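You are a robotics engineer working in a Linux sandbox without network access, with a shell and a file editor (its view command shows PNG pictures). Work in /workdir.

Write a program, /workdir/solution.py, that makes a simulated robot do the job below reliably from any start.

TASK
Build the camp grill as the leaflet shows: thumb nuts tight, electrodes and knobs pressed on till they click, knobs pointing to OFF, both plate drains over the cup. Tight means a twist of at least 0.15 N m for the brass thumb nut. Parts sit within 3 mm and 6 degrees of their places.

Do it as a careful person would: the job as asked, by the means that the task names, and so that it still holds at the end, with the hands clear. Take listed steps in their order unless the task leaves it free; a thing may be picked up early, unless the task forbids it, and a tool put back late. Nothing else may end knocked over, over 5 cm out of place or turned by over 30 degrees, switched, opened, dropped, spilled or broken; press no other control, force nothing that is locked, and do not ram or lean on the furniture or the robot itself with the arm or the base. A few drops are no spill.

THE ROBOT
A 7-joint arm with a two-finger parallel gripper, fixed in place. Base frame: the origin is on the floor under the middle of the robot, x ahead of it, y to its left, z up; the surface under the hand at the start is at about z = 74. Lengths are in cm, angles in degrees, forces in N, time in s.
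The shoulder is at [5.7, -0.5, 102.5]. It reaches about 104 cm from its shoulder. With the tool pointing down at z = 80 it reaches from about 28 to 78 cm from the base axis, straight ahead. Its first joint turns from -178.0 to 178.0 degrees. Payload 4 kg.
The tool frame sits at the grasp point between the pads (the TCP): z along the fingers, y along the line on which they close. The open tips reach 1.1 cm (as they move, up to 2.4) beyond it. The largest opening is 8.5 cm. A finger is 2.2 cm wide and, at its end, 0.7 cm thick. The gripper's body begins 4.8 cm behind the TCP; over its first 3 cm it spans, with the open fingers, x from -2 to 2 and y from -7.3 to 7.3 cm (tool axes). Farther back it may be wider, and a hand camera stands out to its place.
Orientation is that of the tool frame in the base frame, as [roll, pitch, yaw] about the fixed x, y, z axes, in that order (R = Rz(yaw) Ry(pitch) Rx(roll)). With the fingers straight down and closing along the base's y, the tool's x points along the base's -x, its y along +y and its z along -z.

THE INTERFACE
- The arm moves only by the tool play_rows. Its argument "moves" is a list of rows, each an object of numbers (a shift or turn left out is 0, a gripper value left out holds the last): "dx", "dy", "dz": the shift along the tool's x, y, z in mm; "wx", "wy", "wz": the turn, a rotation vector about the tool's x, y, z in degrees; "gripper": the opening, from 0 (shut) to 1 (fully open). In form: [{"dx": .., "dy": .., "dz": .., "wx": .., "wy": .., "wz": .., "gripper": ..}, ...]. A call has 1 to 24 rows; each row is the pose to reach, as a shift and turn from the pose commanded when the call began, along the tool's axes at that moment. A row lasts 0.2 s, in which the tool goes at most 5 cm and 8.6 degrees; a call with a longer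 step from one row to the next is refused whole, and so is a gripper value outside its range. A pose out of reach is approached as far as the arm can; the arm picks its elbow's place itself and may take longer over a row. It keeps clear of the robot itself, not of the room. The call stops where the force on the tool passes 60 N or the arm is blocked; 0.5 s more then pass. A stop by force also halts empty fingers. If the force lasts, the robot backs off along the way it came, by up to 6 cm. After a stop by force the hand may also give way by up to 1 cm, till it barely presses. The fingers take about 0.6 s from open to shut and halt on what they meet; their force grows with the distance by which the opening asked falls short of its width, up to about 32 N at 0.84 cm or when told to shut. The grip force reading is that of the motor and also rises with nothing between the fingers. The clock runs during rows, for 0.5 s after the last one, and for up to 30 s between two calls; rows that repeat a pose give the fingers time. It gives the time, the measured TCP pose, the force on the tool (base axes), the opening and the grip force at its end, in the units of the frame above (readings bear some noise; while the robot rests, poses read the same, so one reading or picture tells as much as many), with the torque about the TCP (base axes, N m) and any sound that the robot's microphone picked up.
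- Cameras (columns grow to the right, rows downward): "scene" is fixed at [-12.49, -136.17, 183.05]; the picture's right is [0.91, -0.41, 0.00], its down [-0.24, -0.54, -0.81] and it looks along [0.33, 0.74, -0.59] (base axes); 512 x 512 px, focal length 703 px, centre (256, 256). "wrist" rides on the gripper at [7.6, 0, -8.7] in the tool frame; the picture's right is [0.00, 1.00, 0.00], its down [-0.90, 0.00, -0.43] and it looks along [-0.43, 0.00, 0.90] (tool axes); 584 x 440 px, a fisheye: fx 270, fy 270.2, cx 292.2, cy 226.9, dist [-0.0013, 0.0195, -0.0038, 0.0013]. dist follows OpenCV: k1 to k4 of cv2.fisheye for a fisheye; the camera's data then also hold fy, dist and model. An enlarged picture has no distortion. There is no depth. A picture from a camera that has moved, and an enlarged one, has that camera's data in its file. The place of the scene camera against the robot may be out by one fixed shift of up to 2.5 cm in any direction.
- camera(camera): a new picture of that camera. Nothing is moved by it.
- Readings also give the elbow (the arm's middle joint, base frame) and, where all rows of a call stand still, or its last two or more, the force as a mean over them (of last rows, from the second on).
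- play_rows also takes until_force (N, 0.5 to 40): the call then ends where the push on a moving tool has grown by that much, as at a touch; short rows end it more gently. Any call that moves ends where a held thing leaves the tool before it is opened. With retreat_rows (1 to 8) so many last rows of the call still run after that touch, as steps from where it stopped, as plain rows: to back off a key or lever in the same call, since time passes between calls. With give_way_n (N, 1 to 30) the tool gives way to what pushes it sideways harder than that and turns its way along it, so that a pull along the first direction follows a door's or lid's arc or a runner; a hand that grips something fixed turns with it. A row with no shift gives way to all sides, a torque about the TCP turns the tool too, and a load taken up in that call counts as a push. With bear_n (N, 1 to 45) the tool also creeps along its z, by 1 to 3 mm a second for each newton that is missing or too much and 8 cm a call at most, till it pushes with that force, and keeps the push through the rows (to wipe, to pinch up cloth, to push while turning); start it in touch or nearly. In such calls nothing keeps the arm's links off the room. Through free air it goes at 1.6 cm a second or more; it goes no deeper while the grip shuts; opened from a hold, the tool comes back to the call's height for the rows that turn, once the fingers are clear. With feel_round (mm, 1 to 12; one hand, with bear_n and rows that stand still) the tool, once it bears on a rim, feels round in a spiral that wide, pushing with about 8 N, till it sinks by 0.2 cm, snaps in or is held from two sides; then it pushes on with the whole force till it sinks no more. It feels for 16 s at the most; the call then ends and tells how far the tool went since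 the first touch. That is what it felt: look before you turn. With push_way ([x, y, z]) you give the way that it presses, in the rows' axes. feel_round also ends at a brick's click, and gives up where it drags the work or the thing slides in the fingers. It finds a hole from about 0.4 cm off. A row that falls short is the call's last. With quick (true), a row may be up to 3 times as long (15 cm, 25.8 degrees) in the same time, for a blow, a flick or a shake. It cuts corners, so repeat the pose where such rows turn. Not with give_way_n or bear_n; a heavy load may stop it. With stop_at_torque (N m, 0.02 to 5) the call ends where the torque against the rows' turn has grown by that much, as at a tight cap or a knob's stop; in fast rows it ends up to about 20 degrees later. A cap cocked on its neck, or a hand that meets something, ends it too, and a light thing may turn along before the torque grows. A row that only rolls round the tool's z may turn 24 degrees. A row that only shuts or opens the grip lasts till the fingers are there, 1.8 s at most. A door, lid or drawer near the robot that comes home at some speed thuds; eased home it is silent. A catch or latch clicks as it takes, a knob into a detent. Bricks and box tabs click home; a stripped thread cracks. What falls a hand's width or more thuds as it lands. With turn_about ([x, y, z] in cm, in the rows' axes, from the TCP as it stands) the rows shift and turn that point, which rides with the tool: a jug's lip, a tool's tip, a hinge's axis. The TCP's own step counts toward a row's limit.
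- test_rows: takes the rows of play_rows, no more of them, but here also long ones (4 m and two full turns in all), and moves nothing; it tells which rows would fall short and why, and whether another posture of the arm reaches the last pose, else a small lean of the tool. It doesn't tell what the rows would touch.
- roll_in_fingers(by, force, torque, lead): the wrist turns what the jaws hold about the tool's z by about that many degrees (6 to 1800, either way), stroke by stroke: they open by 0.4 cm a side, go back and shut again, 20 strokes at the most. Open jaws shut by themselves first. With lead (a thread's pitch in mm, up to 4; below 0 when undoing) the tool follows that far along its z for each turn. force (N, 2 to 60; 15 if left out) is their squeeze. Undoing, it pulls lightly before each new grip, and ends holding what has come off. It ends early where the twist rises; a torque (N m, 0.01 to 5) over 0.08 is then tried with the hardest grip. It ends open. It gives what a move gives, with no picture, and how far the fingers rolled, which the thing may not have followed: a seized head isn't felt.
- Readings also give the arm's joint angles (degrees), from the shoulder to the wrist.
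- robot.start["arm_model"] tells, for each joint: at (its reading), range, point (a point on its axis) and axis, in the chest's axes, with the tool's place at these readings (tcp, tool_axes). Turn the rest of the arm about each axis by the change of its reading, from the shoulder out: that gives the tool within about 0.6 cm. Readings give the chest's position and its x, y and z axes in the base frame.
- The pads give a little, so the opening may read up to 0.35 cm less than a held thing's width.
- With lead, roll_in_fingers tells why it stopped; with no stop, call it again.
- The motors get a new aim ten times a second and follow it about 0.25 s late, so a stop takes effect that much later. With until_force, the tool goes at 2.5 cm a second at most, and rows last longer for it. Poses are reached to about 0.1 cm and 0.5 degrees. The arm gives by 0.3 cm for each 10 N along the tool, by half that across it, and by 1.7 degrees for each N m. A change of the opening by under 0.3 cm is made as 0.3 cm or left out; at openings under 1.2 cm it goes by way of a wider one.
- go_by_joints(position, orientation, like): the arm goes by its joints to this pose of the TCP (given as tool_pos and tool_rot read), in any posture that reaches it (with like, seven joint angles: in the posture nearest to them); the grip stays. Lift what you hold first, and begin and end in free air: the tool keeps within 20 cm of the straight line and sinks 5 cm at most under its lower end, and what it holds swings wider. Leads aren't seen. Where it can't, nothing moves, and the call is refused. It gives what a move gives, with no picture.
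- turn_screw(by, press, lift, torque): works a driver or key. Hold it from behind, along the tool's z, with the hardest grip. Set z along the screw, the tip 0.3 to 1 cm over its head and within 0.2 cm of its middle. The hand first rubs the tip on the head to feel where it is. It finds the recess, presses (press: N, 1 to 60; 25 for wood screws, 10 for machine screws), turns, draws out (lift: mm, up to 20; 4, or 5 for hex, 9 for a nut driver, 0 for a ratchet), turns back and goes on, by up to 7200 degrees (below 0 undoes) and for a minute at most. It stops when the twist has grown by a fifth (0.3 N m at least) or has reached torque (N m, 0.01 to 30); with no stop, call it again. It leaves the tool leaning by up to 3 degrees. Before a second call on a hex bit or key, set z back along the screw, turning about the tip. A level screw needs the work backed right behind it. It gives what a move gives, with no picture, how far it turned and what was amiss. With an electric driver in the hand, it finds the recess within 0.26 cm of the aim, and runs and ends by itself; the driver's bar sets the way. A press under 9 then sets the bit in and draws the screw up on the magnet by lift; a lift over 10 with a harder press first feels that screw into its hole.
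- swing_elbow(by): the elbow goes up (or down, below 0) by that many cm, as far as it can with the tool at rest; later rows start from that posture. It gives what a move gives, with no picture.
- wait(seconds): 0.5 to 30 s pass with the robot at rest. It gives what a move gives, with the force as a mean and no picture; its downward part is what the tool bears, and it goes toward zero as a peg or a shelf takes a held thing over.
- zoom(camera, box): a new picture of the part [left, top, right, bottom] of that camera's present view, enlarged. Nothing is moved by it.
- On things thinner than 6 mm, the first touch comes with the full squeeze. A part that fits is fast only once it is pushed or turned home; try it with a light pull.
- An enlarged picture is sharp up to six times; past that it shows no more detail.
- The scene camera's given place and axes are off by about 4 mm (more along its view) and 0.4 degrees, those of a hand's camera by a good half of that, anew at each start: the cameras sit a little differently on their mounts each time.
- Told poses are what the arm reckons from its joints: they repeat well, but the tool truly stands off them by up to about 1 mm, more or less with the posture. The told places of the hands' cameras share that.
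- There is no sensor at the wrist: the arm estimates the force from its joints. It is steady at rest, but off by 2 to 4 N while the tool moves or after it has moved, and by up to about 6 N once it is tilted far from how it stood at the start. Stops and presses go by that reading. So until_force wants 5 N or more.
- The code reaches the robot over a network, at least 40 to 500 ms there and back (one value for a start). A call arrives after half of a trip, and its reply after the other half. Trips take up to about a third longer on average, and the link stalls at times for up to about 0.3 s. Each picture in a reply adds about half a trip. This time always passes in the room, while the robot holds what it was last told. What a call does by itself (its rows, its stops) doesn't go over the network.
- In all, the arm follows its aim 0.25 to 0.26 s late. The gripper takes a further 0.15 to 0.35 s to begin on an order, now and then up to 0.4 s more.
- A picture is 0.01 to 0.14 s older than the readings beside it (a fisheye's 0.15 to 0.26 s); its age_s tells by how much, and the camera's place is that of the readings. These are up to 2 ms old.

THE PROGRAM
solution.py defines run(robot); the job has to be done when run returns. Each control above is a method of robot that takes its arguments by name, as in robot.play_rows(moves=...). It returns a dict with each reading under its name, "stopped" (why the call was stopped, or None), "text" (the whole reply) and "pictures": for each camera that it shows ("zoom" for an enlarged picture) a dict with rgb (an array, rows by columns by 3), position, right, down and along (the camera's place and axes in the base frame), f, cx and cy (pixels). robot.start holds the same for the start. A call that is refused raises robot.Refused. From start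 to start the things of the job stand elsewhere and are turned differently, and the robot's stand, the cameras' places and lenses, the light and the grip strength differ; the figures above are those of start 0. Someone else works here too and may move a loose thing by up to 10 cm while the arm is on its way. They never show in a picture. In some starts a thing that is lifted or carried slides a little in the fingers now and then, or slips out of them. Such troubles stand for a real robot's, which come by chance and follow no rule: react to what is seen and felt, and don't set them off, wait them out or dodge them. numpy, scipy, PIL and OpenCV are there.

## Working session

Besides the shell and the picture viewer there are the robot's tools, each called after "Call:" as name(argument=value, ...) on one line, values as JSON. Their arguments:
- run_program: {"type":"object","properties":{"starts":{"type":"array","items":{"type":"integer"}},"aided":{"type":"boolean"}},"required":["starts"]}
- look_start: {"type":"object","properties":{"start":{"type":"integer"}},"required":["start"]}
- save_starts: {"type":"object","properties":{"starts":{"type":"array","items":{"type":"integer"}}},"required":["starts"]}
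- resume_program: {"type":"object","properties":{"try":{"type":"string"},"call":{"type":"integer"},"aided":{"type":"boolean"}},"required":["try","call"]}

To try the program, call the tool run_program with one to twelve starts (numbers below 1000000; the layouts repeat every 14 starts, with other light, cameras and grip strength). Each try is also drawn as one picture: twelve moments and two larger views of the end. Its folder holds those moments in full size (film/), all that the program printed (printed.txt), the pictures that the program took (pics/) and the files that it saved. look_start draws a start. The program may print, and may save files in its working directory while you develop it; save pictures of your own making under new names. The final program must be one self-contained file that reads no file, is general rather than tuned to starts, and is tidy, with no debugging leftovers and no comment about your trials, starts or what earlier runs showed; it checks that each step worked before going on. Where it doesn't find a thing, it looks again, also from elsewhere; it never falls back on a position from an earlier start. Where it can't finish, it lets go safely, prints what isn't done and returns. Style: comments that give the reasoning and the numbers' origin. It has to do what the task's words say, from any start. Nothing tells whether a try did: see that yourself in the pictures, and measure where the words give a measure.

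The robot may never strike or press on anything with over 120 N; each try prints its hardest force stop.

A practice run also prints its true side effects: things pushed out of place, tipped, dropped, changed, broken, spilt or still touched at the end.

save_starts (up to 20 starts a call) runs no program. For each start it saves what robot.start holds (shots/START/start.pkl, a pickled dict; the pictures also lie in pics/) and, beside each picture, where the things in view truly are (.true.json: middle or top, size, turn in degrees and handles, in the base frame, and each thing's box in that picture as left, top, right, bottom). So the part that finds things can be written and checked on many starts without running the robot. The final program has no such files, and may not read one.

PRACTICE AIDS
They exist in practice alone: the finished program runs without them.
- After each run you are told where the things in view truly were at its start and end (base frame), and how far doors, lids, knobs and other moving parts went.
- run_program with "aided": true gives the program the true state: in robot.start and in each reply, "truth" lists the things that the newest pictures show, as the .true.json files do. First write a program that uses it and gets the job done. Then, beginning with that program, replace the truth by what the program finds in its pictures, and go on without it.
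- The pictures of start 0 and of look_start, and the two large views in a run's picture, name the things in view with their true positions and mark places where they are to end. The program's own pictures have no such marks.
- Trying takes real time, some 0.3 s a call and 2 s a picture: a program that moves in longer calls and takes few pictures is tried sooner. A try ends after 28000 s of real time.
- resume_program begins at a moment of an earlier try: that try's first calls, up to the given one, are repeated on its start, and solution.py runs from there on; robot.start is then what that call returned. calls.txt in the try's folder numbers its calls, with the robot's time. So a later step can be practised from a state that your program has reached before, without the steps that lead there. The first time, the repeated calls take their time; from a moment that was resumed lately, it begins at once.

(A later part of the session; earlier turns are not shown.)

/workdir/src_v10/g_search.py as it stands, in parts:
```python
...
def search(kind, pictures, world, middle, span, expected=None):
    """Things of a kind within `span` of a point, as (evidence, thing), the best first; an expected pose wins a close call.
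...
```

View /workdir/pics/m.jpg

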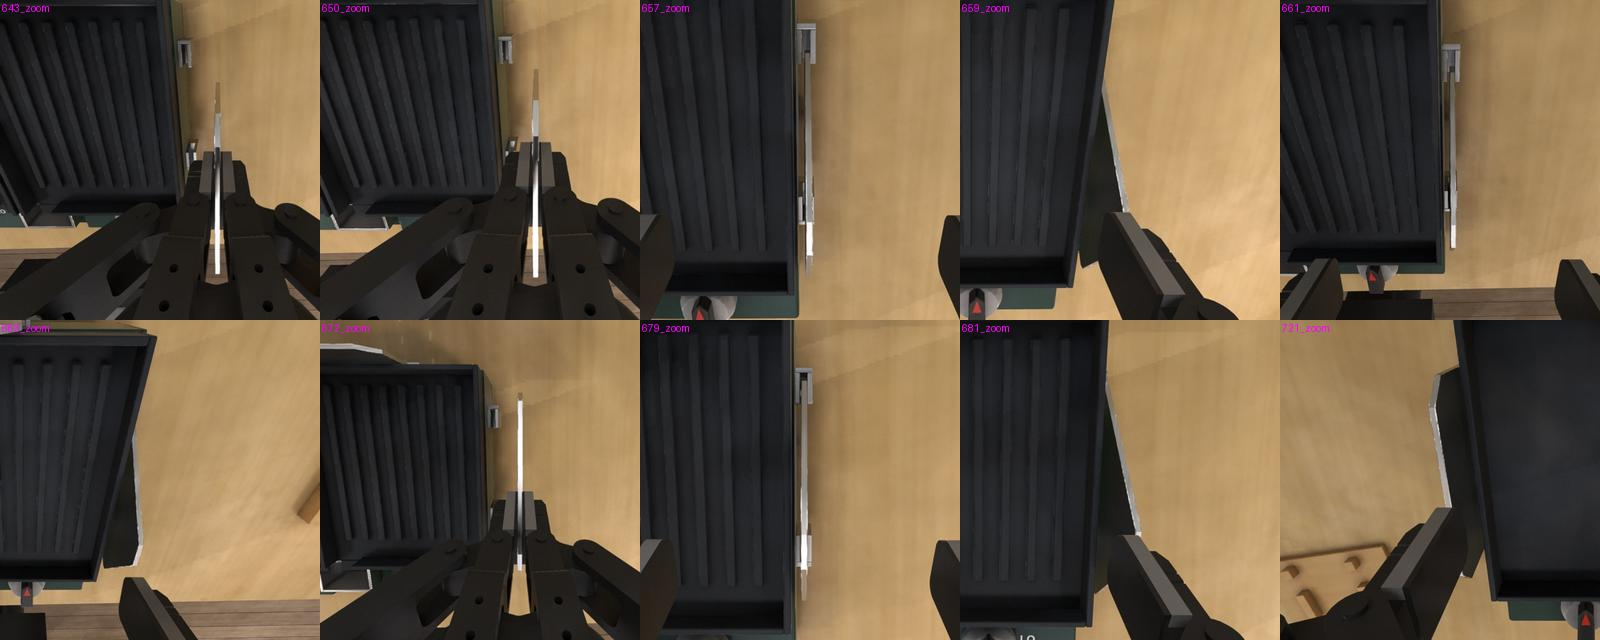

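```bash
cd /workdir && cat mont.py | head -20; cat tw.py | head -30; ls runs/051_start120/pics/*.png | head -18 | xargs -n1 basename | tr '\n' ' '; python3 - <<'EOF'
import glob,re,numpy as np
v=[]
for run in ('045','046','049','050'):
  for d in sorted(glob.glob(f'/workdir/runs/{run}_*')):
    for l in open(d+'/log.txt'):
        m=re.search(r'check (\w+) guard \((.*?)\) \((.*?)\) (\S+)',l)
        if m: v.append((float(m[4]),d[-12:],l.strip()))
v.sort()
print(len(v),np.percentile([x[0] for x in v],[1,5,10,25,50,90]))
for x in v[:14]: print(x[1:])
A=np.array([np.r_[np.array(re.findall(r'\((.*?)\)',x[2])[0].split(),float),np.array(re.findall(r'\((.*?)\)',x[2])[1].split(),float)] for x in v])
print(np.percentile(A,[0.5,2,50,98,99.5],axis=0).round(2))
v=[]
for run in ('045','046','049','050'):
  for d in sorted(glob.glob(f'/workdir/runs/{run}_*')):
    kind=None
    for l in open(d+'/log.txt'):
        m=re.search(r'\] take (?:fallen )?(.*?) [\(GP]',l)
        if m: kind=m[1]; first=True
        m=re.search(r'in hand \((.*?)\) \((.*?)\) (\S+)',l)
        if m and kind and 'guard' in kind and first: v.append((float(m[3]),d[-12:],kind,l.strip())); first=False
v.sort(); print(len(v),np.percentile([x[0] for x in v],[1,5,10,25,50,90]))
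for x in v[:10]: print(x[1:])
EOF
```

```text
import sys
from PIL import Image, ImageDraw
out,cols,size=sys.argv[1],int(sys.argv[2]),int(sys.argv[3]); fs=sys.argv[4:]
ims=[Image.open(f).convert('RGB') for f in fs]
for i,im in enumerate(ims):
    k=size/max(im.size); ims[i]=im.resize((int(im.width*k),int(im.height*k)),Image.LANCZOS)
w=max(i.width for i in ims);h=max(i.height for i in ims)
W=Image.new('RGB',(w*cols,h*((len(ims)+cols-1)//cols)))
for i,im in enumerate(ims):
    ImageDraw.Draw(im).text((2,2),fs[i].split('/')[-1][:-4],fill=(255,0,255)); W.paste(im,((i%cols)*w,(i//cols)*h))
W.save(out)
from tright import *
def world_L(L):
    W=pickle.load(open(f'/workdir/W{L}.pkl','rb'))
    for t in W.things: t.shape=SHAPES[t.kind]; t.parts=[t]; t.fallen=False; t.mishaps=0
    W.strokes=[]
    return W,model_of(L)
000_scene.png 000_wrist.png 004_wrist.png 006_wrist.png 009_wrist.png 011_wrist.png 014_wrist.png 016_wrist.png 019_wrist.png 021_wrist.png 024_zoom.png 027_zoom.png 030_zoom.png 033_zoom.png 035_zoom.png 040_zoom.png 052_zoom.png 060_zoom.png 240 [0.68   0.7195 0.74   0.78   0.82   0.88  ]
('/045_start71', '[813] check side guard (-0.03 -0.01 0.03) (-2.30 0.25 -0.15) 0.64')
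('/049_start95', '[622] check side guard (0.03 -0.07 0.05) (-4.79 0.33 0.14) 0.67')
('/045_start77', '[527] check side guard (0.06 0.02 0.05) (-1.21 -0.07 0.13) 0.68')
('/046_start83', '[568] check side guard (-0.08 -0.09 0.03) (-4.65 0.15 -0.11) 0.68')
('/046_start85', '[523] check side guard (-0.04 0.02 0.61) (2.00 0.13 0.00) 0.68')
('/049_start99', '[537] check side guard (-0.01 0.06 0.11) (-1.27 0.08 0.07) 0.68')
('050_start105', '[615] check back guard (0.02 -0.35 0.12) (-7.01 -0.10 -0.01) 0.68')
('/046_start83', '[599] check side guard (-0.07 0.02 0.06) (3.67 0.45 -0.15) 0.69')
('/049_start91', '[569] check side guard (-0.17 -0.05 0.01) (-2.88 0.64 0.01) 0.69')
('/045_start71', '[638] check back guard (-0.00 -0.06 0.12) (-4.49 0.09 0.08) 0.70')
('050_start103', '[542] check side guard (0.01 -0.07 0.15) (0.85 -0.22 -0.16) 0.70')
('/045_start71', '[629] check back guard (0.05 0.00 0.16) (-3.94 -0.12 0.11) 0.71')
('/045_start77', '[557] check side guard (0.03 0.07 0.04) (-1.18 0.17 0.04) 0.72')
('/046_start83', '[523] check back guard (-0.23 -0.02 0.13) (-4.21 0.10 0.05) 0.72')
[[-0.24 -0.42 -0.54 -4.93 -0.44 -0.38]
 [-0.18 -0.31 -0.09 -4.81 -0.28 -0.33]
 [ 0.03  0.01  0.05  0.07  0.13  0.01]
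 [ 0.19  0.38  0.26  4.82  0.64  0.37]
 [ 0.24  0.73  0.3   4.85  0.74  0.55]]
146 [0.4545 0.5225 0.555  0.63   0.69   0.815 ]
('/046_start83', 'side guard', '[559] in hand (0.03 0.12 0.00) (0.17 -0.16 0.20) 0.44 0.00')
('050_start108', 'side guard', '[510] in hand (-0.06 -0.00 -0.00) (0.00 -0.59 -0.04) 0.45 0.00')
('/049_start91', 'side guard', '[560] in hand (0.17 -0.01 0.34) (-0.03 -1.23 0.06) 0.46 0.00')
('/045_start74', 'side guard', '[490] in hand (0.28 -0.00 0.02) (-0.11 -0.47 0.11) 0.47 0.00')
('/046_start88', 'side guard', '[526] in hand (0.24 -0.02 0.01) (-0.23 -0.06 0.03) 0.51 0.00')
('050_start102', 'side guard', '[502] in hand (-0.05 0.00 0.01) (-0.06 -0.23 -0.05) 0.51 0.00')
('/049_start94', 'side guard', '[507] in hand (0.04 0.01 0.02) (-0.07 -0.19 -0.30) 0.52 0.00')
('050_start109', 'side guard', '[570] in hand (0.01 0.01 -0.00) (-0.00 0.00 0.05) 0.52 0.00')
('/046_start82', 'side guard', '[551] in hand (-0.17 0.03 0.37) (0.05 1.11 0.10) 0.53 0.00')
('/049_start95', 'side guard', '[613] in hand (-0.05 -0.00 -0.02) (-0.09 -0.10 0.16) 0.53 0.00')
```

```bash
cd /workdir && ls && wc -l src/*
```

```text
W0.pkl
W1.pkl
W10.pkl
W11.pkl
W12.pkl
W13.pkl
W2.pkl
W3.pkl
W4.pkl
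W5.pkl
W6.pkl
W7.pkl
W8.pkl
W9.pkl
__pycache__
anom.py
base.py
box_fit.pkl
build.py
cal14.pkl
dev.py
drops.py
e049.txt
e050.txt
e1.py
e2.py
e3.py
e4.py
e5.py
e6.py
e7.py
e8.py
e9.py
edit.py
endchk.py
f.sh
final_v10.py
fixed.pkl
harness.py
lg.sh
lint.py
mbox.py
mont.py
mparts.py
o1.txt
o2.txt
old_kin.py
pics
probe1.py
probe2.py
probe3.py
probe4.py
probe5.py
probe6.py
probe7.py
probe8.py
probe_drop.py
probe_part.py
runs
shots
solution.py
src
src_v1
src_v10
src_v2
src_v3
src_v4
src_v5
src_v6
src_v7
src_v8
src_v9
src_v9b
start0
t.py
t0.py
t1.py
t2.py
t3.py
t4.py
t87.py
tcd.py
tcd2.py
tfake.py
tfind.py
tfits.py
tguard.py
tlast.py
tmap.py
tpad.py
tpad2.py
tpad3.py
tpad4.py
tpad5.py
tph.py
tplan.py
track.py
track2.py
tri.py
tright.py
troute.py
tsearch.py
tsight.py
tsim.py
tslip.py
tsr.py
tsurv.py
tsurv2.py
tsurv3.py
tsurv4.py
ttab.py
ttow.py
ttow2.py
tw.py
view.py
vs.py
world0.pkl
world1.pkl
world10.pkl
world11.pkl
world12.pkl
world13.pkl
world2.pkl
world3.pkl
world4.pkl
world5.pkl
world6.pkl
world7.pkl
world8.pkl
world9.pkl
   417 src/a_geometry.py
   158 src/b_shapes.py
   173 src/c_arm.py
   321 src/d_finder.py
   204 src/e_world.py
   196 src/f_plans.py
   190 src/g_search.py
   220 src/h_fallen.py
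   713 src/i_job.py
    18 src/z_run.py
  2610 total
```

```bash
cd /workdir && cat src/i_job.py
```

```text
# ---------------------------------------------------------------- getting about, and looking

def calibrate(shape, T, pictures):
    """Finds the wrist camera's error on its mount, along with the pose of a shape seen with the hand turned several ways."""
    freedom = np.diag([0.3, 0.3, 0.3, 0, 0, 1])[[0, 1, 2, 5]]
    spread = np.r_[np.ones(4), [0.2] * 3, [0.2] * 3]  # the mount is off by some 3 mm and 0.25 degrees in all
    mount, so_far = np.eye(4), np.zeros(10)
    for width in (6, 4, 2.5, 1.6, 1.3, 1.3):
        pivot = apply(T, shape.middle)
        found = [Edges(shape, T, picture, 0.5, 1500) for picture in pictures]
        jacobians = [np.c_[e.motion(pivot) @ freedom.T, -e.motion(e.picture.eye) @ in_axes(e.picture.pose, np.eye(6)).T] for e in found]
        step = settle(found, jacobians, spread, 0 * spread, so_far, (width, width, 0.8 * width, 0.8 * width))
        so_far += step
        T, mount = moved(T, step[:4] @ freedom, pivot), mount @ moved(np.eye(4), step[4:], np.zeros(3))
        for picture in pictures:
            picture.mount = mount
    return T, mount


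def around(points, margin):
    """The corners of an upright box round these points."""
    points = np.reshape(points, (-1, 3))
    return np.array(list(itertools.product(*zip(points.min(0) - margin, points.max(0) + margin))))


TABLE = 74.0  # the table's height as told, used until it is measured
WHOLE_TABLE = (-40, -100), (120, 110)
# What a part may be mistaken for from afar: itself with its ends swapped, or a burner on the table for one in its cradle.
DOUBLES = {'electrode': [turned(np.eye(4), rot(EY, 180), 0.9 * EZ)], 'knob': [flat_pose(0, 0, 0, 180)],
           'burner': [pose(rot(EX, 4 * s), 0.58 * s * EZ) for s in (-1, 1)],
           **{kind: [flat_pose(0, 1.23, 0, 180)] for kind in ('flat plate', 'ribbed plate')}}


class Scout:
    """Moves the hand about the table, with or without a load, and keeps the picture of the world up to date."""

    def __init__(self, robot):
        self.arm = Arm(robot)
        self.model = self.arm.model
        self.mishaps = Trouble, robot.Refused, ValueError  # the last comes from fits to pictures that show too little
        self.world = None
        self.held = self.in_hand = None  # the part in the fingers, and its pose in the tool's frame

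    def load(self):
        return np.zeros((0, 3)) if self.held is None else apply(self.in_hand, thing_cloud(self.held.kind))

    def hover(self, T, opening, least=HOVER):
        """The pose over T at which the hand and its load are 1.5 cm clear of all that is below."""
        points = np.r_[WRIST_CLOUD, finger_cloud(round(opening, 1)), self.load()]
        return shifted(T, EZ * max(least, min(14, 1.6 - self.world.relief(self.held).above(apply(T, points), 1.6))))

    def in_reach(self, T):
        """T itself, or else the nearest pose at its height that the arm can take."""
        outward = towards(heading(T[:3, 3] - self.model.column))
        poses = [shifted(T, by * outward) for by in sorted(range(-12, 7), key=abs)]
        return next((other for other in poses if self.model.ease(other) > 0), T)

    def travel(self, T, opening=None):
        path = route(self.model, self.world.relief(self.held), self.arm.pose, self.in_reach(T), max(self.arm.width, opening or 0), self.load())
        self.arm.follow(path, 1.0 if self.held is None else 0.5, opening)
        self.arm.raise_elbow()

    def rise(self, least):
        """Straight up till the hand is clear, as far as the arm reaches."""
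        poses = [between(self.arm.pose, self.hover(self.arm.pose, self.arm.width, least), t) for t in np.linspace(1, 0, 15)]
        self.arm.go(next((T for T in poses if self.model.ease(T) > -5), poses[-1]), 0.4, strict=False)

    def swing(self, polar):
        """A move by the joints, high over all that stands on the table; a wide one is split, as it has to stay near a straight line."""
        here = self.model.polar(self.arm.pose)
        for v in np.linspace(here, polar, int(abs(polar[0] - here[0]) / 70) + 2)[1:]:
            for further in (0, 7, 14):  # with the elbow further ahead there is more room round the robot's own stand
                try:
                    self.arm.reset(self.model.from_polar(v + (0, further, 0, 0, 0, 0)))
                    break
                except self.arm.robot.Refused:
                    log('refused', v, further, sys.exc_info()[1])
                    continue

    def stand_by(self):
        """To a high pose with the elbow well ahead; with the elbow over the shoulder, rows of poses can wind the first joint to its stop."""
        self.swing([self.model.polar(self.arm.pose)[0], 48, TABLE + 30, 0, 0, 0])

    def locate(self, thing, T, pictures, freedom, pivot=None):
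        """Fits a thing to fresh pictures, minding that the hand and the things near it hide some of it."""
        if self.held:
            self.held.pose = self.arm.pose @ self.in_hand
        others = [(other.shape, other.pose, 0.03) for other in self.world.things
                  if other not in thing.parts and np.linalg.norm((other.middle - T[:3, 3])[:2]) < 15 + other.shape.radius]
        for picture in pictures:
            picture.blockers[1:] = others
        return fit(thing.shape, T, pictures, freedom, pivot)

    def locate_widening(self, thing, T, pictures, freedoms, pivot=None, good=0.45):
        """Tries the wider of two freedoms only where the narrow one fits poorly; in a good fit half or more of the edges show."""
        narrow = self.locate(thing, T, pictures, freedoms[0], pivot)
        wide = self.locate(thing, T, pictures, freedoms[1], pivot) if narrow[1] < good else narrow
        return wide if wide[1] > narrow[1] + 0.05 else narrow

    def pictures_of(self, thing):
        """A close picture from where the hand is. A guard is edge on from there, so a second one is taken from its side."""
        pictures = [self.arm.look(around(thing.corners, 1.5 if 'plate' in thing.kind else 0.8))]
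        if 'guard' in thing.kind:
            side = thing.pose[:3, 1] * np.sign(thing.pose[:2, 1] @ (self.model.column - thing.middle)[:2])
            self.travel(self.hover(shifted(self.arm.pose, 7 * side * [1, 1, 0]), self.arm.width, 0))
            pictures.append(self.arm.look(around(thing.corners, 0.8)))
        return pictures

    def sweep(self, middle):
        """Eight pictures in a fan round this bearing, by turns of the near and of the far half of the table."""
        pictures = []
        for i, bearing in enumerate(np.linspace(-63, 63, 8) * (1 if self.model.polar(self.arm.pose)[0] < middle else -1)):
            self.swing([middle + bearing, *((38, TABLE + 33, 0, 0), (52, TABLE + 33, 0, -25))[i % 2], 0])
            pictures.append(self.arm.look())
        return pictures

    def survey(self):
        """Finds the box, calibrates the camera on it, and lists the kit."""
        arm, start = self.arm, self.arm.robot.start
        pictures = [Picture(data) for data in start['pictures'].values()]
        first = Overview(pictures, *WHOLE_TABLE, TABLE, wood_colour(pictures[:1])).candidates('box', 1)
        here = self.model.polar(arm.pose)
        middle = heading(first[0][1][:3, 3] - self.model.column) if first else here[0]
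        self.swing([here[0], 42, TABLE + 36, 0, 0, 70 * np.sign(start['joint angles'][6])])
        pictures = []
        for bearing in (middle, middle + 27, middle - 27):
            pictures += self.sweep(bearing)
            wood = wood_colour(pictures)
            score, box = (recognise(Overview(pictures, *WHOLE_TABLE, TABLE, wood), 'box', 1) or [(0, None)])[0]
            if score > LIKELY['box']:
                break
        else:
            raise Trouble('the fire box is not to be seen')
        box.pose = fit(box.shape, box.pose, best_views(pictures, box, 4), np.diag([0.4, 0.4, 0.8, 0, 0, 1])[[0, 1, 2, 5]])[0]
        self.calibrate(box)
        for picture in pictures:
            picture.mount = arm.mount
        overview = Overview(pictures, *WHOLE_TABLE, box.pose[2, 3], wood)
        self.world = World(box, wood, overview)
        self.world.take_stock(overview)
        self.stand_by()

    def calibrate(self, box):
        arm, middle, pictures = self.arm, apply(box.pose, (0, 0, 5)), []
        bearing = heading(middle - self.model.column)
        for turn, lean in ((-120, 0), (0, -25), (120, 0), (0, 0)):
            R = rot(EZ, bearing) @ rot(EY, lean) @ hand_down(turn)
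            eye = middle - (36 if lean else 33) * R @ rot(EY, -12) @ EZ  # 12 degrees off the tool's axis is the middle of the free view
            self.swing(self.model.polar(pose(R, eye - R @ arm.camera[:3, 3])))
            pictures.append(arm.look(box.corners))
        box.pose = fit(box.shape, box.pose, pictures, on_table(0.3, 1))[0]
        box.pose, arm.mount = calibrate(box.shape, box.pose, pictures)
        # The box, seen from afar, tells best how the camera is turned; the pads, close by and in a known place, where it sits.
        arm.grip(3.0)
        pads = pads_shape(arm.width)
        picture = arm.look(apply(arm.pose, pads.corners))
        picture.blockers = []
        T, shown = fit(pads, arm.pose, [picture], np.diag([0.2, 0.2, 0.2, 0, 0, 0])[:3], keep=lambda p: (p[:, 0] > 0.6) | (abs(p[:, 1]) < 1.75))
        if shown > 0.3:
            error = (inv(arm.pose) @ T)[:3, 3]
            arm.mount, box.pose = shifted(arm.mount, -error @ arm.camera[:3, :3]), shifted(box.pose, error[2] * EZ)
        log('mount', arm.mount[:3, 3], rotvec(arm.mount), 'paderr', (inv(arm.pose) @ T)[:3, 3], shown, 'box', box.pose[:3, 3], heading(box.pose[:3, 0]))

    def views(self, point, span):
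        """Three pictures of all within `span` of a point: from over it and from either side, and the closer the smaller the span."""
        bearing, reach = self.model.polar(pose(hand_down(0), point))[:2]
        radius, pictures = np.clip(reach - 7, 28, 62), []
        for side in (-1, 0, 1):
            T = self.model.from_polar([bearing + side * np.degrees((4 + 0.4 * span) / (radius + 7)), radius, point[2] + 5 + 0.9 * span, 0,
                                       -np.clip(1.2 * (reach - radius), 0, 40), 0])
            self.travel(self.hover(T, FULL_OPENING, 0), FULL_OPENING)
            pictures.append(self.arm.look(np.concatenate([circle(*point[:2], point[2] + z, span) for z in (-1, 2)])))
        return pictures

    def examine(self, thing, span=1.5):
        """Finds how a part lies that may lie any way, from three close pictures, which it returns; if it is not there, it is struck off."""
        world = self.world
        pictures = self.views(thing.middle, thing.shape.radius + span)
        world.lose(thing)
        evidence, seen = (search(thing.kind, pictures, world, thing.middle, span, thing.pose) or [(0, thing)])[0]
        log('examine', thing.kind, evidence, seen.middle, seen.middle - thing.middle, 'tilt', angle(seen.pose[:3, 2], EZ))
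        # A part scores 0.3 or more, even half hidden, and clutter about 0.1; where a look or a grab came to nothing, more is asked.
        if evidence < 0.2 + 0.06 * world.doubt(seen):
            world.misses.append(thing.middle)
            raise Trouble(f'the {thing.kind} is not where it was')
        thing.pose = steadied(seen)
        world.things.append(thing)
        return pictures

    def look_round(self, kind, point):
        """The likeliest few places of a part within about 15 cm of a point."""
        point, likely = np.r_[point[:2], self.world.level + 1], []
        for evidence, thing in search(kind, self.views(point, 17), self.world, point, 15):
            log('wide', kind, point[:2], evidence, thing.middle)
            if evidence > 0.09 + 0.15 * self.world.doubt(thing) and all(np.linalg.norm(thing.middle - other.middle) > 2 for other in likely):
                likely.append(thing)
        return likely[:3]

    def look_over(self, kind, aside):
        """Takes stock of the whole table again, from other places than before; returns what is new of a kind."""
        world, known = self.world, self.world.all(kind)
        self.travel(self.model.from_polar([self.model.polar(self.arm.pose)[0], 46, TABLE + 33, 0, 0, 0]), FULL_OPENING)
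        pictures = self.sweep(heading(world.box.middle - self.model.column) + aside)
        self.stand_by()
        world.take_stock(Overview(pictures, *WHOLE_TABLE, world.level, world.wood))
        new = [thing for thing in world.all(kind) if thing not in known]
        world.things = [thing for thing in world.things if thing not in new]
        return new

    def muster(self, kind):
        """Hunts while a part of this kind is missing: patch by patch, ever further from where it was lost, and twice over the whole table."""
        world = self.world
        patches = [world.lost.get(kind, world.box.middle)]
        distances = np.linalg.norm((world.bare - patches[0])[:, :2], axis=1)
        for i in np.argsort(distances) if world.lacks(kind) else ():
            if np.linalg.norm((patches - world.bare[i])[:, :2], axis=1).min() > min(24, 10 + distances[i] / 4):
                patches.append(world.bare[i])
        looks = [(self.look_round, point) for point in patches]
        first = int(kind in world.lost)
        for look, where in looks[:first] + [(self.look_over, 9)] + looks[first:8] + [(self.look_over, -9)] + looks[8:]:
            for thing in (self.attempt(look, kind, where) or []) if world.lacks(kind) else ():
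                if world.lacks(kind):
                    thing.fallen, thing.mishaps = True, world.doubt(thing)
                    world.things.append(thing)
                    self.attempt(self.examine, thing)
        if world.lacks(kind):
            raise Trouble(f'a {kind} is not to be found')

    def attempt(self, look, *arguments):
        """Takes a look that may come to nothing."""
        try:
            return look(*arguments)
        except self.mishaps:
            log('no luck', sys.exc_info()[1])
            return None

    def find_box(self):
        box = self.world.box
        pictures = self.views(box.middle, 22)
        for score, seen in recognise(Overview(pictures, box.middle - 32, box.middle + 32, self.world.level, self.world.wood), 'box', 1):
            log('box again', score, (seen.pose - box.pose)[:3, 3])
            if score > LIKELY['box']:
                self.world.shift(box, fit(self.world.assembly(box).shape, seen.pose, pictures, on_table(0.4, 2))[0])

    def inspect(self, thing):
        """Looks closely at a thing where it is thought to rest, and corrects its pose."""
        world, pictures = self.world, self.pictures_of(thing)
        freedom, starts = thing.freedom(0.35, 10 if thing.shape.radius < 3 else 2), [thing.pose]
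        if thing.middle[2] < world.level + 1.8:
            doubles = [thing.pose @ T for T in DOUBLES.get(thing.kind, ())]
            starts += [T for T in doubles if 0.5 < apply(T, thing.shape.middle)[2] - world.level < 1.8]
        elif thing.kind in PEGS:
            freedom = np.r_[freedom, [(0, 0, 0.2, 0, 0, 0)]]
< truncated lines 256-433 >
...(self.in_hand), pinch) - pinch, rotvec(inv(arm.pose) @ T @ inv(self.in_hand)), shown, self.sag)
        if shown > 0.25:
            self.in_hand = inv(arm.pose) @ T

    def tool_for(self, place, above=0.0):
        return shifted(place @ inv(self.in_hand), above * EZ)

    def let_go(self, aside=np.zeros(3)):
        arm, thing = self.arm, self.held
        thing.pose, self.held = arm.pose @ self.in_hand, None
        arm.grip(arm.width + self.move.grasp.gap - self.move.grasp.width)
        if aside.any():
            arm.go(shifted(arm.pose, aside), 0.2)
        self.rise(4)

    def seat(self, place, base):
        """Lowers the held part into its place; where it lands on a rim, it measures again and tries a little to one side."""
        arm, kind = self.arm, self.held.kind
        (entry, proud), local = SEATING[kind], inv(base.pose) @ place
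        # Right over its slot, a guard would hide the clips. It also comes in higher, as it may have slid down the 2 cm of the pads
        # that hold it, which does not show edge on.
        outward = (kind in GUARDS) * (1.8 * EZ + 2.5 * place[:3, 1] * np.sign(place[:2, 1] @ (place[:2, 3] - base.middle[:2])))
        clear, beyond = entry + 0.5 + outward[2], 0.5 if base.kind == 'block' else 0.8
        for attempt, nudge in enumerate(NUDGES):
            arm.touch(shifted(self.tool_for(place, entry + 0.8), outward), 8)
            picture = arm.look(around(np.r_[self.held_points(), apply(place, self.held.shape.corners)], 1.5))
            self.weigh_up(picture, 0.1 if attempt else 0.015)
            place = self.sight(base, local, picture)
            aim = place @ flat_pose(*nudge, 0)
            arm.go(self.tool_for(aim, clear), 0.2)
            log('aim', nudge, (arm.pose - self.tool_for(aim))[:3, 3], rotvec(arm.pose @ inv(self.tool_for(aim))))
            arm.clicked = False
            height = arm.touch(self.tool_for(aim, -beyond), 5, 0.25) - beyond
            borne = arm.reply['stopped'] and height > 0.15 - beyond
            log('landed', height, (arm.pose - self.tool_for(aim))[:2, 3], brief(arm))
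            # A small part is held right over its hole, so it stands the push with which the hand feels round for that.
            if kind in PEGS and proud < height < entry + 0.35:
                arm.play([arm.aim] * 2, bear_n=9, feel_round=3, push_way=(-arm.aim[2, :3]).tolist())
                log('felt', (arm.pose - self.tool_for(aim))[:3, 3], brief(arm), arm.reply['text'].splitlines()[-1])
                off = (arm.pose - self.tool_for(aim))[:3, 3]
                height, aim = off[2], shifted(aim, off * (1, 1, 0))
                borne = np.linalg.norm(off[:2]) < 0.4  # further out than the spiral reaches, it has slid off the rim
            if height < proud and (borne or base.kind == 'block'):
                return aim
            arm.go(shifted(arm.aim, (clear - height) * EZ), 0.2)
        raise Trouble(f'the {kind} does not go into its place')

    def press_home(self):
        """Presses ever harder till the catch is heard; push fits take up to 30 N."""
        arm = self.arm
        for force in (10, 15, 21, 30):
            if not arm.clicked:
                start = arm.aim
                if not arm.push(shifted(start, -1.6 * EZ), force, 0.12):
                    arm.go(start, 0.1)
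                log('press', force, brief(arm))
        return arm.clicked

    def screw_on(self):
        """Runs the nut down in half turns till it is tight."""
        arm, nut = self.arm, self.held
        nut.pose, self.held = arm.pose @ self.in_hand, None
        centred = pose(hand_down(heading(arm.pose[:3, 0])), nut.pose[:3, 3] + (tip(2.1) + 0.95) * EZ)
        first = self.model.polar(centred)[5] - 90  # half turns from here lie in the middle of the last joint's range
        rolled = total = 0.0

        def roll(by, lead=0.0, **options):
            # Faster than 11 degrees a row, the last joint lags and the elbow swings out to make up for it.
            nonlocal rolled
            turns = np.linspace(0, by, int(abs(by) / 11) + 2)[1:]
            rows = [arm.aim @ flat_pose(0, 0, lead * turn / 360, turn) for turn in turns]
            goal = centred @ flat_pose(0, 0, PITCH * total / 360, rolled + by)
            stopped = arm.play(rows + [goal] * 2 * (lead == 0), **options)['stopped']
            rolled += by + wrap(heading((inv(goal) @ arm.pose)[:3, 0]))
            return stopped

        def resists():
            # The twist reading is too rough for 0.15 N m. But the lobes wedge the pads apart only from 0.25 N m on,
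            # even in a weak grip, and that shows plainly in the opening.
            widths = [arm.width]
            while len(widths) < 4 or (len(widths) < 9 and np.ptp(widths[-4:]) > 0.04):
                roll(8, PITCH)
                widths.append(arm.width)
                log('probe', brief(arm))
                if widths[-1] > min(widths) + 0.1:
                    return True
            return False

        while total < 3600:  # the thread has six turns
            arm.grip(3.2)
            roll(60 * round((first - rolled) / 60))  # back by whole lobes
            arm.grip(0)
            before = rolled
            stopped = roll(180, PITCH, stop_at_torque=0.25)
            log('stroke', total + rolled - before, brief(arm), arm.reply['joint angles'][2], (arm.pose - centred)[:3, 3])
            if (stopped or total > 1700) and resists():
                log('tight', total + rolled - before)
                arm.grip(3.2)
                self.rise(4)
                return True
            total += rolled - before
            nut.pose[2, 3] = arm.pose[2, 3] - tip(2.1) - 0.95
        raise Trouble('the nut does not get tight')

    def bring(self):
        """Carries the held part to the end of its move and sets it down there, still holding it."""
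        arm, (_, _, place, base) = self.arm, self.move
        self.travel(self.hover(self.tool_for(place), arm.width, 4))
        if base is None:
            arm.touch(self.tool_for(place, 1.2))
            self.weigh_up(arm.look(around(self.held_points(), 0.8)))
            arm.touch(self.tool_for(place, 1.0), 6, 0.1)
            arm.touch(self.tool_for(place, -0.15), 5, 0.25)
        else:
            self.move = self.move._replace(end=self.seat(place, base))

    def sits(self, thing, local):
        """Checks by eye that a part that was let go has stayed in its place."""
        self.travel(self.hover(self.arm.pose, FULL_OPENING, 0), FULL_OPENING)
        pictures = self.pictures_of(thing)
        goal = self.sight(self.world.box, local, pictures[-1])
        spread = np.diag([0.2, 0.2, 0.25, 3, 3, 2])
        T, shown = self.locate_widening(thing, goal, pictures, [spread, 3 * spread])
        thing.pose = self.world.box.pose @ local @ inv(goal) @ T
        log('check', thing.kind, (inv(goal) @ T)[:3, 3], rotvec(inv(goal) @ T), shown)
        if shown < 0.22:
            raise Trouble(f'the {thing.kind} has not stayed in its place')
        # The black sheets are seen less exactly; but a guard that misses a clip is 2 cm high at that end, and a plate on its foot 0.8 cm.
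        risen = (apply(T, thing.shape.corners) - apply(goal, thing.shape.corners))[:, 2]
        if thing.kind in GUARDS:
            return near(goal, T, 1.1, 7) and abs(risen.mean()) < 0.55
        return near(goal, T, 0.6, 4) and risen.max() < 0.62 if 'plate' in thing.kind else near(goal, T, 0.33, 5)

    def stands(self, guard, local):
        """The same check for a guard, which is also stood up if it has toppled across the 2 mm of play in its clips.

        Toppled, it leans by 4.7 degrees, with its top 5.5 mm out and its middle nearly 3. Jaws that stop just short of its faces
        bring its top back over its foot, and a little further each time that it falls back.
        """
        beyond = 0.0
        for tries_left in reversed(range(5)):
            if not self.sits(guard, local):
                return False
            end = self.world.box.pose @ local
            out = apply(inv(upright(end)) @ guard.pose, 8 * EZ)[1]
            if not tries_left or (angle(guard.pose[:3, 2], EZ) < 2.8 and abs(out) < 0.42):
                break
            beyond -= 0.09 * np.sign(out)
            T = shifted(end @ self.move.grasp.pose, 7 * (EZ - end[:3, 2]) + beyond * end[:3, 1])
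            self.travel(self.hover(T, FULL_OPENING, 4), 2.6)
            if self.arm.touch(T) < 0.3:
                self.arm.grip(0.45)
                log('stood', brief(self.arm))
                self.arm.grip(2.6)
            self.rise(4)
        return True

    def fit_part(self, thing, place):
        """Brings a part to its place in the grill, in as many moves as that takes, and fastens it."""
        world = self.world
        for _ in range(8):
            goal = world.box.pose @ place
            (self.take_fallen if thing.fallen else self.take)(thing, goal)
            local = inv(world.box.pose) @ self.move.end
            # A part that is on its stud, socket or stem after a mishap may be fast there already.
            fast = not self.lift()
            if not fast:
                self.bring()
            elif thing.kind not in PEGS or np.linalg.norm((thing.pose - goal)[:3, 3]) > 1.2:
                self.let_go()
                raise Trouble(f'the {thing.kind} is stuck')
            elif thing.kind == 'knob':  # it has left OFF, and its stem with it
                self.arm.go(self.tool_for(self.move.end), 0.1)
            end, base = self.move[2:]
            if base is world.box and thing.kind == 'nut':
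                done = self.screw_on()
            else:
                done = fast or base is world.box and (thing.kind not in PEGS or self.press_home())
                self.let_go(-RUN_UP * self.arm.pose[:3, 2] * (thing.fallen and base is None))
            thing.pose = shifted(end, (base.pose[2, 3] + BLOCK_TOP - end[2, 3]) * EZ) if base and base.kind == 'block' else end
            thing.fallen &= base is None
            if done and (thing.kind in ('nut', 'electrode') or (self.stands if thing.kind in GUARDS else self.sits)(thing, local)):
                thing.placed = True
                return
        raise Trouble(f'the {thing.kind} will not stay in its place')

    # ---- the wooden stands

    def slide(self, stand, move):
        """Drags a stand over the table, with the guards that may be in it."""
        self.move, stand.pose = move, move.start
        self.travel(self.hover(stand.pose @ move.grasp.pose, FULL_OPENING), FULL_OPENING)
        self.inspect(stand)
        start = stand.pose
        self.homes.setdefault(stand.kind, start)
        back = -0.8 * start[:3, 1] * (stand.kind == 'rack')  # the fingers come down short of the guard, which leans
        self.close_on(stand, move.grasp, back)
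        short = self.arm.touch(self.tool_for(move.end, 0.15), 15)
        log('slid', short, brief(self.arm))
        self.let_go(back)
        end, stand.pose = stand.pose, start
        self.world.shift(stand, flat_pose(*end[:2, 3], self.world.level, heading(end[:3, 0])))
        if short > 1.5:
            raise Trouble(f'the {stand.kind} met something on its way')

    def put_back(self, kind):
        """Returns a stand to within half of the 5 cm and 30 degrees by which a thing may be out of place."""
        stand = self.target = self.world.all(kind)[0]
        for _ in range(5):
            if any(near(stand.pose @ T, self.homes[kind], 2.5, 15) for T in HALF_TURNS):
                return
            self.slide(stand, way_home(self.world, self.model, stand, self.homes[kind]))
            self.inspect(stand)
        raise Trouble(f'the {kind} does not get back to its place')

    # ---- the steps, and what to do when one goes wrong

    def free_hand(self):
        """Returns a held part to where it was taken from, or else lowers it onto what is below; then backs off."""
        arm = self.arm
        if arm.holding and self.held:
            try:
                self.move = self.move._replace(end=self.move.start, base=None)
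                self.lift()
                self.bring()
            except self.mishaps:
                if arm.holding:
                    arm.touch(shifted(arm.pose, (self.world.level - self.held_points()[:, 2].min()) * EZ))
        if self.held and arm.holding:
            self.let_go()
        elif self.held:
            self.held.pose = arm.pose @ self.in_hand
            if self.held.kind in KIT:
                self.world.lose(self.held)
            self.held = None
        arm.grip(max(arm.width + 0.9, 2.2))
        self.rise(HOVER)
        if abs(arm.reply['joint angles'][2]) > 50 or self.model.ease(arm.pose) < 0:
            self.rise(TABLE + 30 - arm.pose[2, 3])
            self.stand_by()

    def persist(self, kinds, action, *arguments):
        """Carries out an action on parts of these kinds; after a mishap it frees the hand, looks again and starts afresh."""
        world = self.world
        for tries_left in reversed(range(TRIES)):
            for kind in kinds:
                self.muster(kind)
            self.target, doubt = None, world.doubt(world.box)
            try:
                return action(*arguments)
            except self.mishaps:
                log('TROUBLE', sys.exc_info()[1], brief(self.arm))
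                if not tries_left:
                    raise
                self.attempt(self.free_hand)
                if self.target:
                    self.target.fallen, self.target.mishaps = True, self.target.mishaps + 1
                if world.doubt(world.box) > doubt:
                    self.attempt(self.find_box)

    def fill_one(self, places):
        """Fits a part to one of these places, and strikes that off."""
        world = self.world
        pairs = pair_up(world, self.model, places)
        # A guard can only be drawn out straight up, so a rack beyond that reach is slid nearer.
        if any(cost >= 99 and thing in world.racked() for cost, thing, _ in pairs) and not any(thing.fallen for _, thing, _ in pairs):
            rack = world.all('rack')[0]
            self.slide(rack, nearer_place(world, self.model, rack, world.racked()))
            pairs = pair_up(world, self.model, places)

        def rank(pair):
            # A fallen part may be in the way. Else the easiest goes first and makes room for its neighbour; but only the first plate
            # has both side walls free, and the long guard and then the far one are best carried while no other is up in between.
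            cost, thing, i = pair
            far = np.linalg.norm((world.box.pose @ places[i][1] - thing.pose)[:2, 3])
            order = -far if thing.kind in GUARDS else -cost if 'plate' in thing.kind else cost
            return not thing.fallen, cost >= 99, thing.kind != 'back guard', order

        _, self.target, i = min(pairs, key=rank)
        self.fit_part(self.target, places[i][1])
        del places[i]
```

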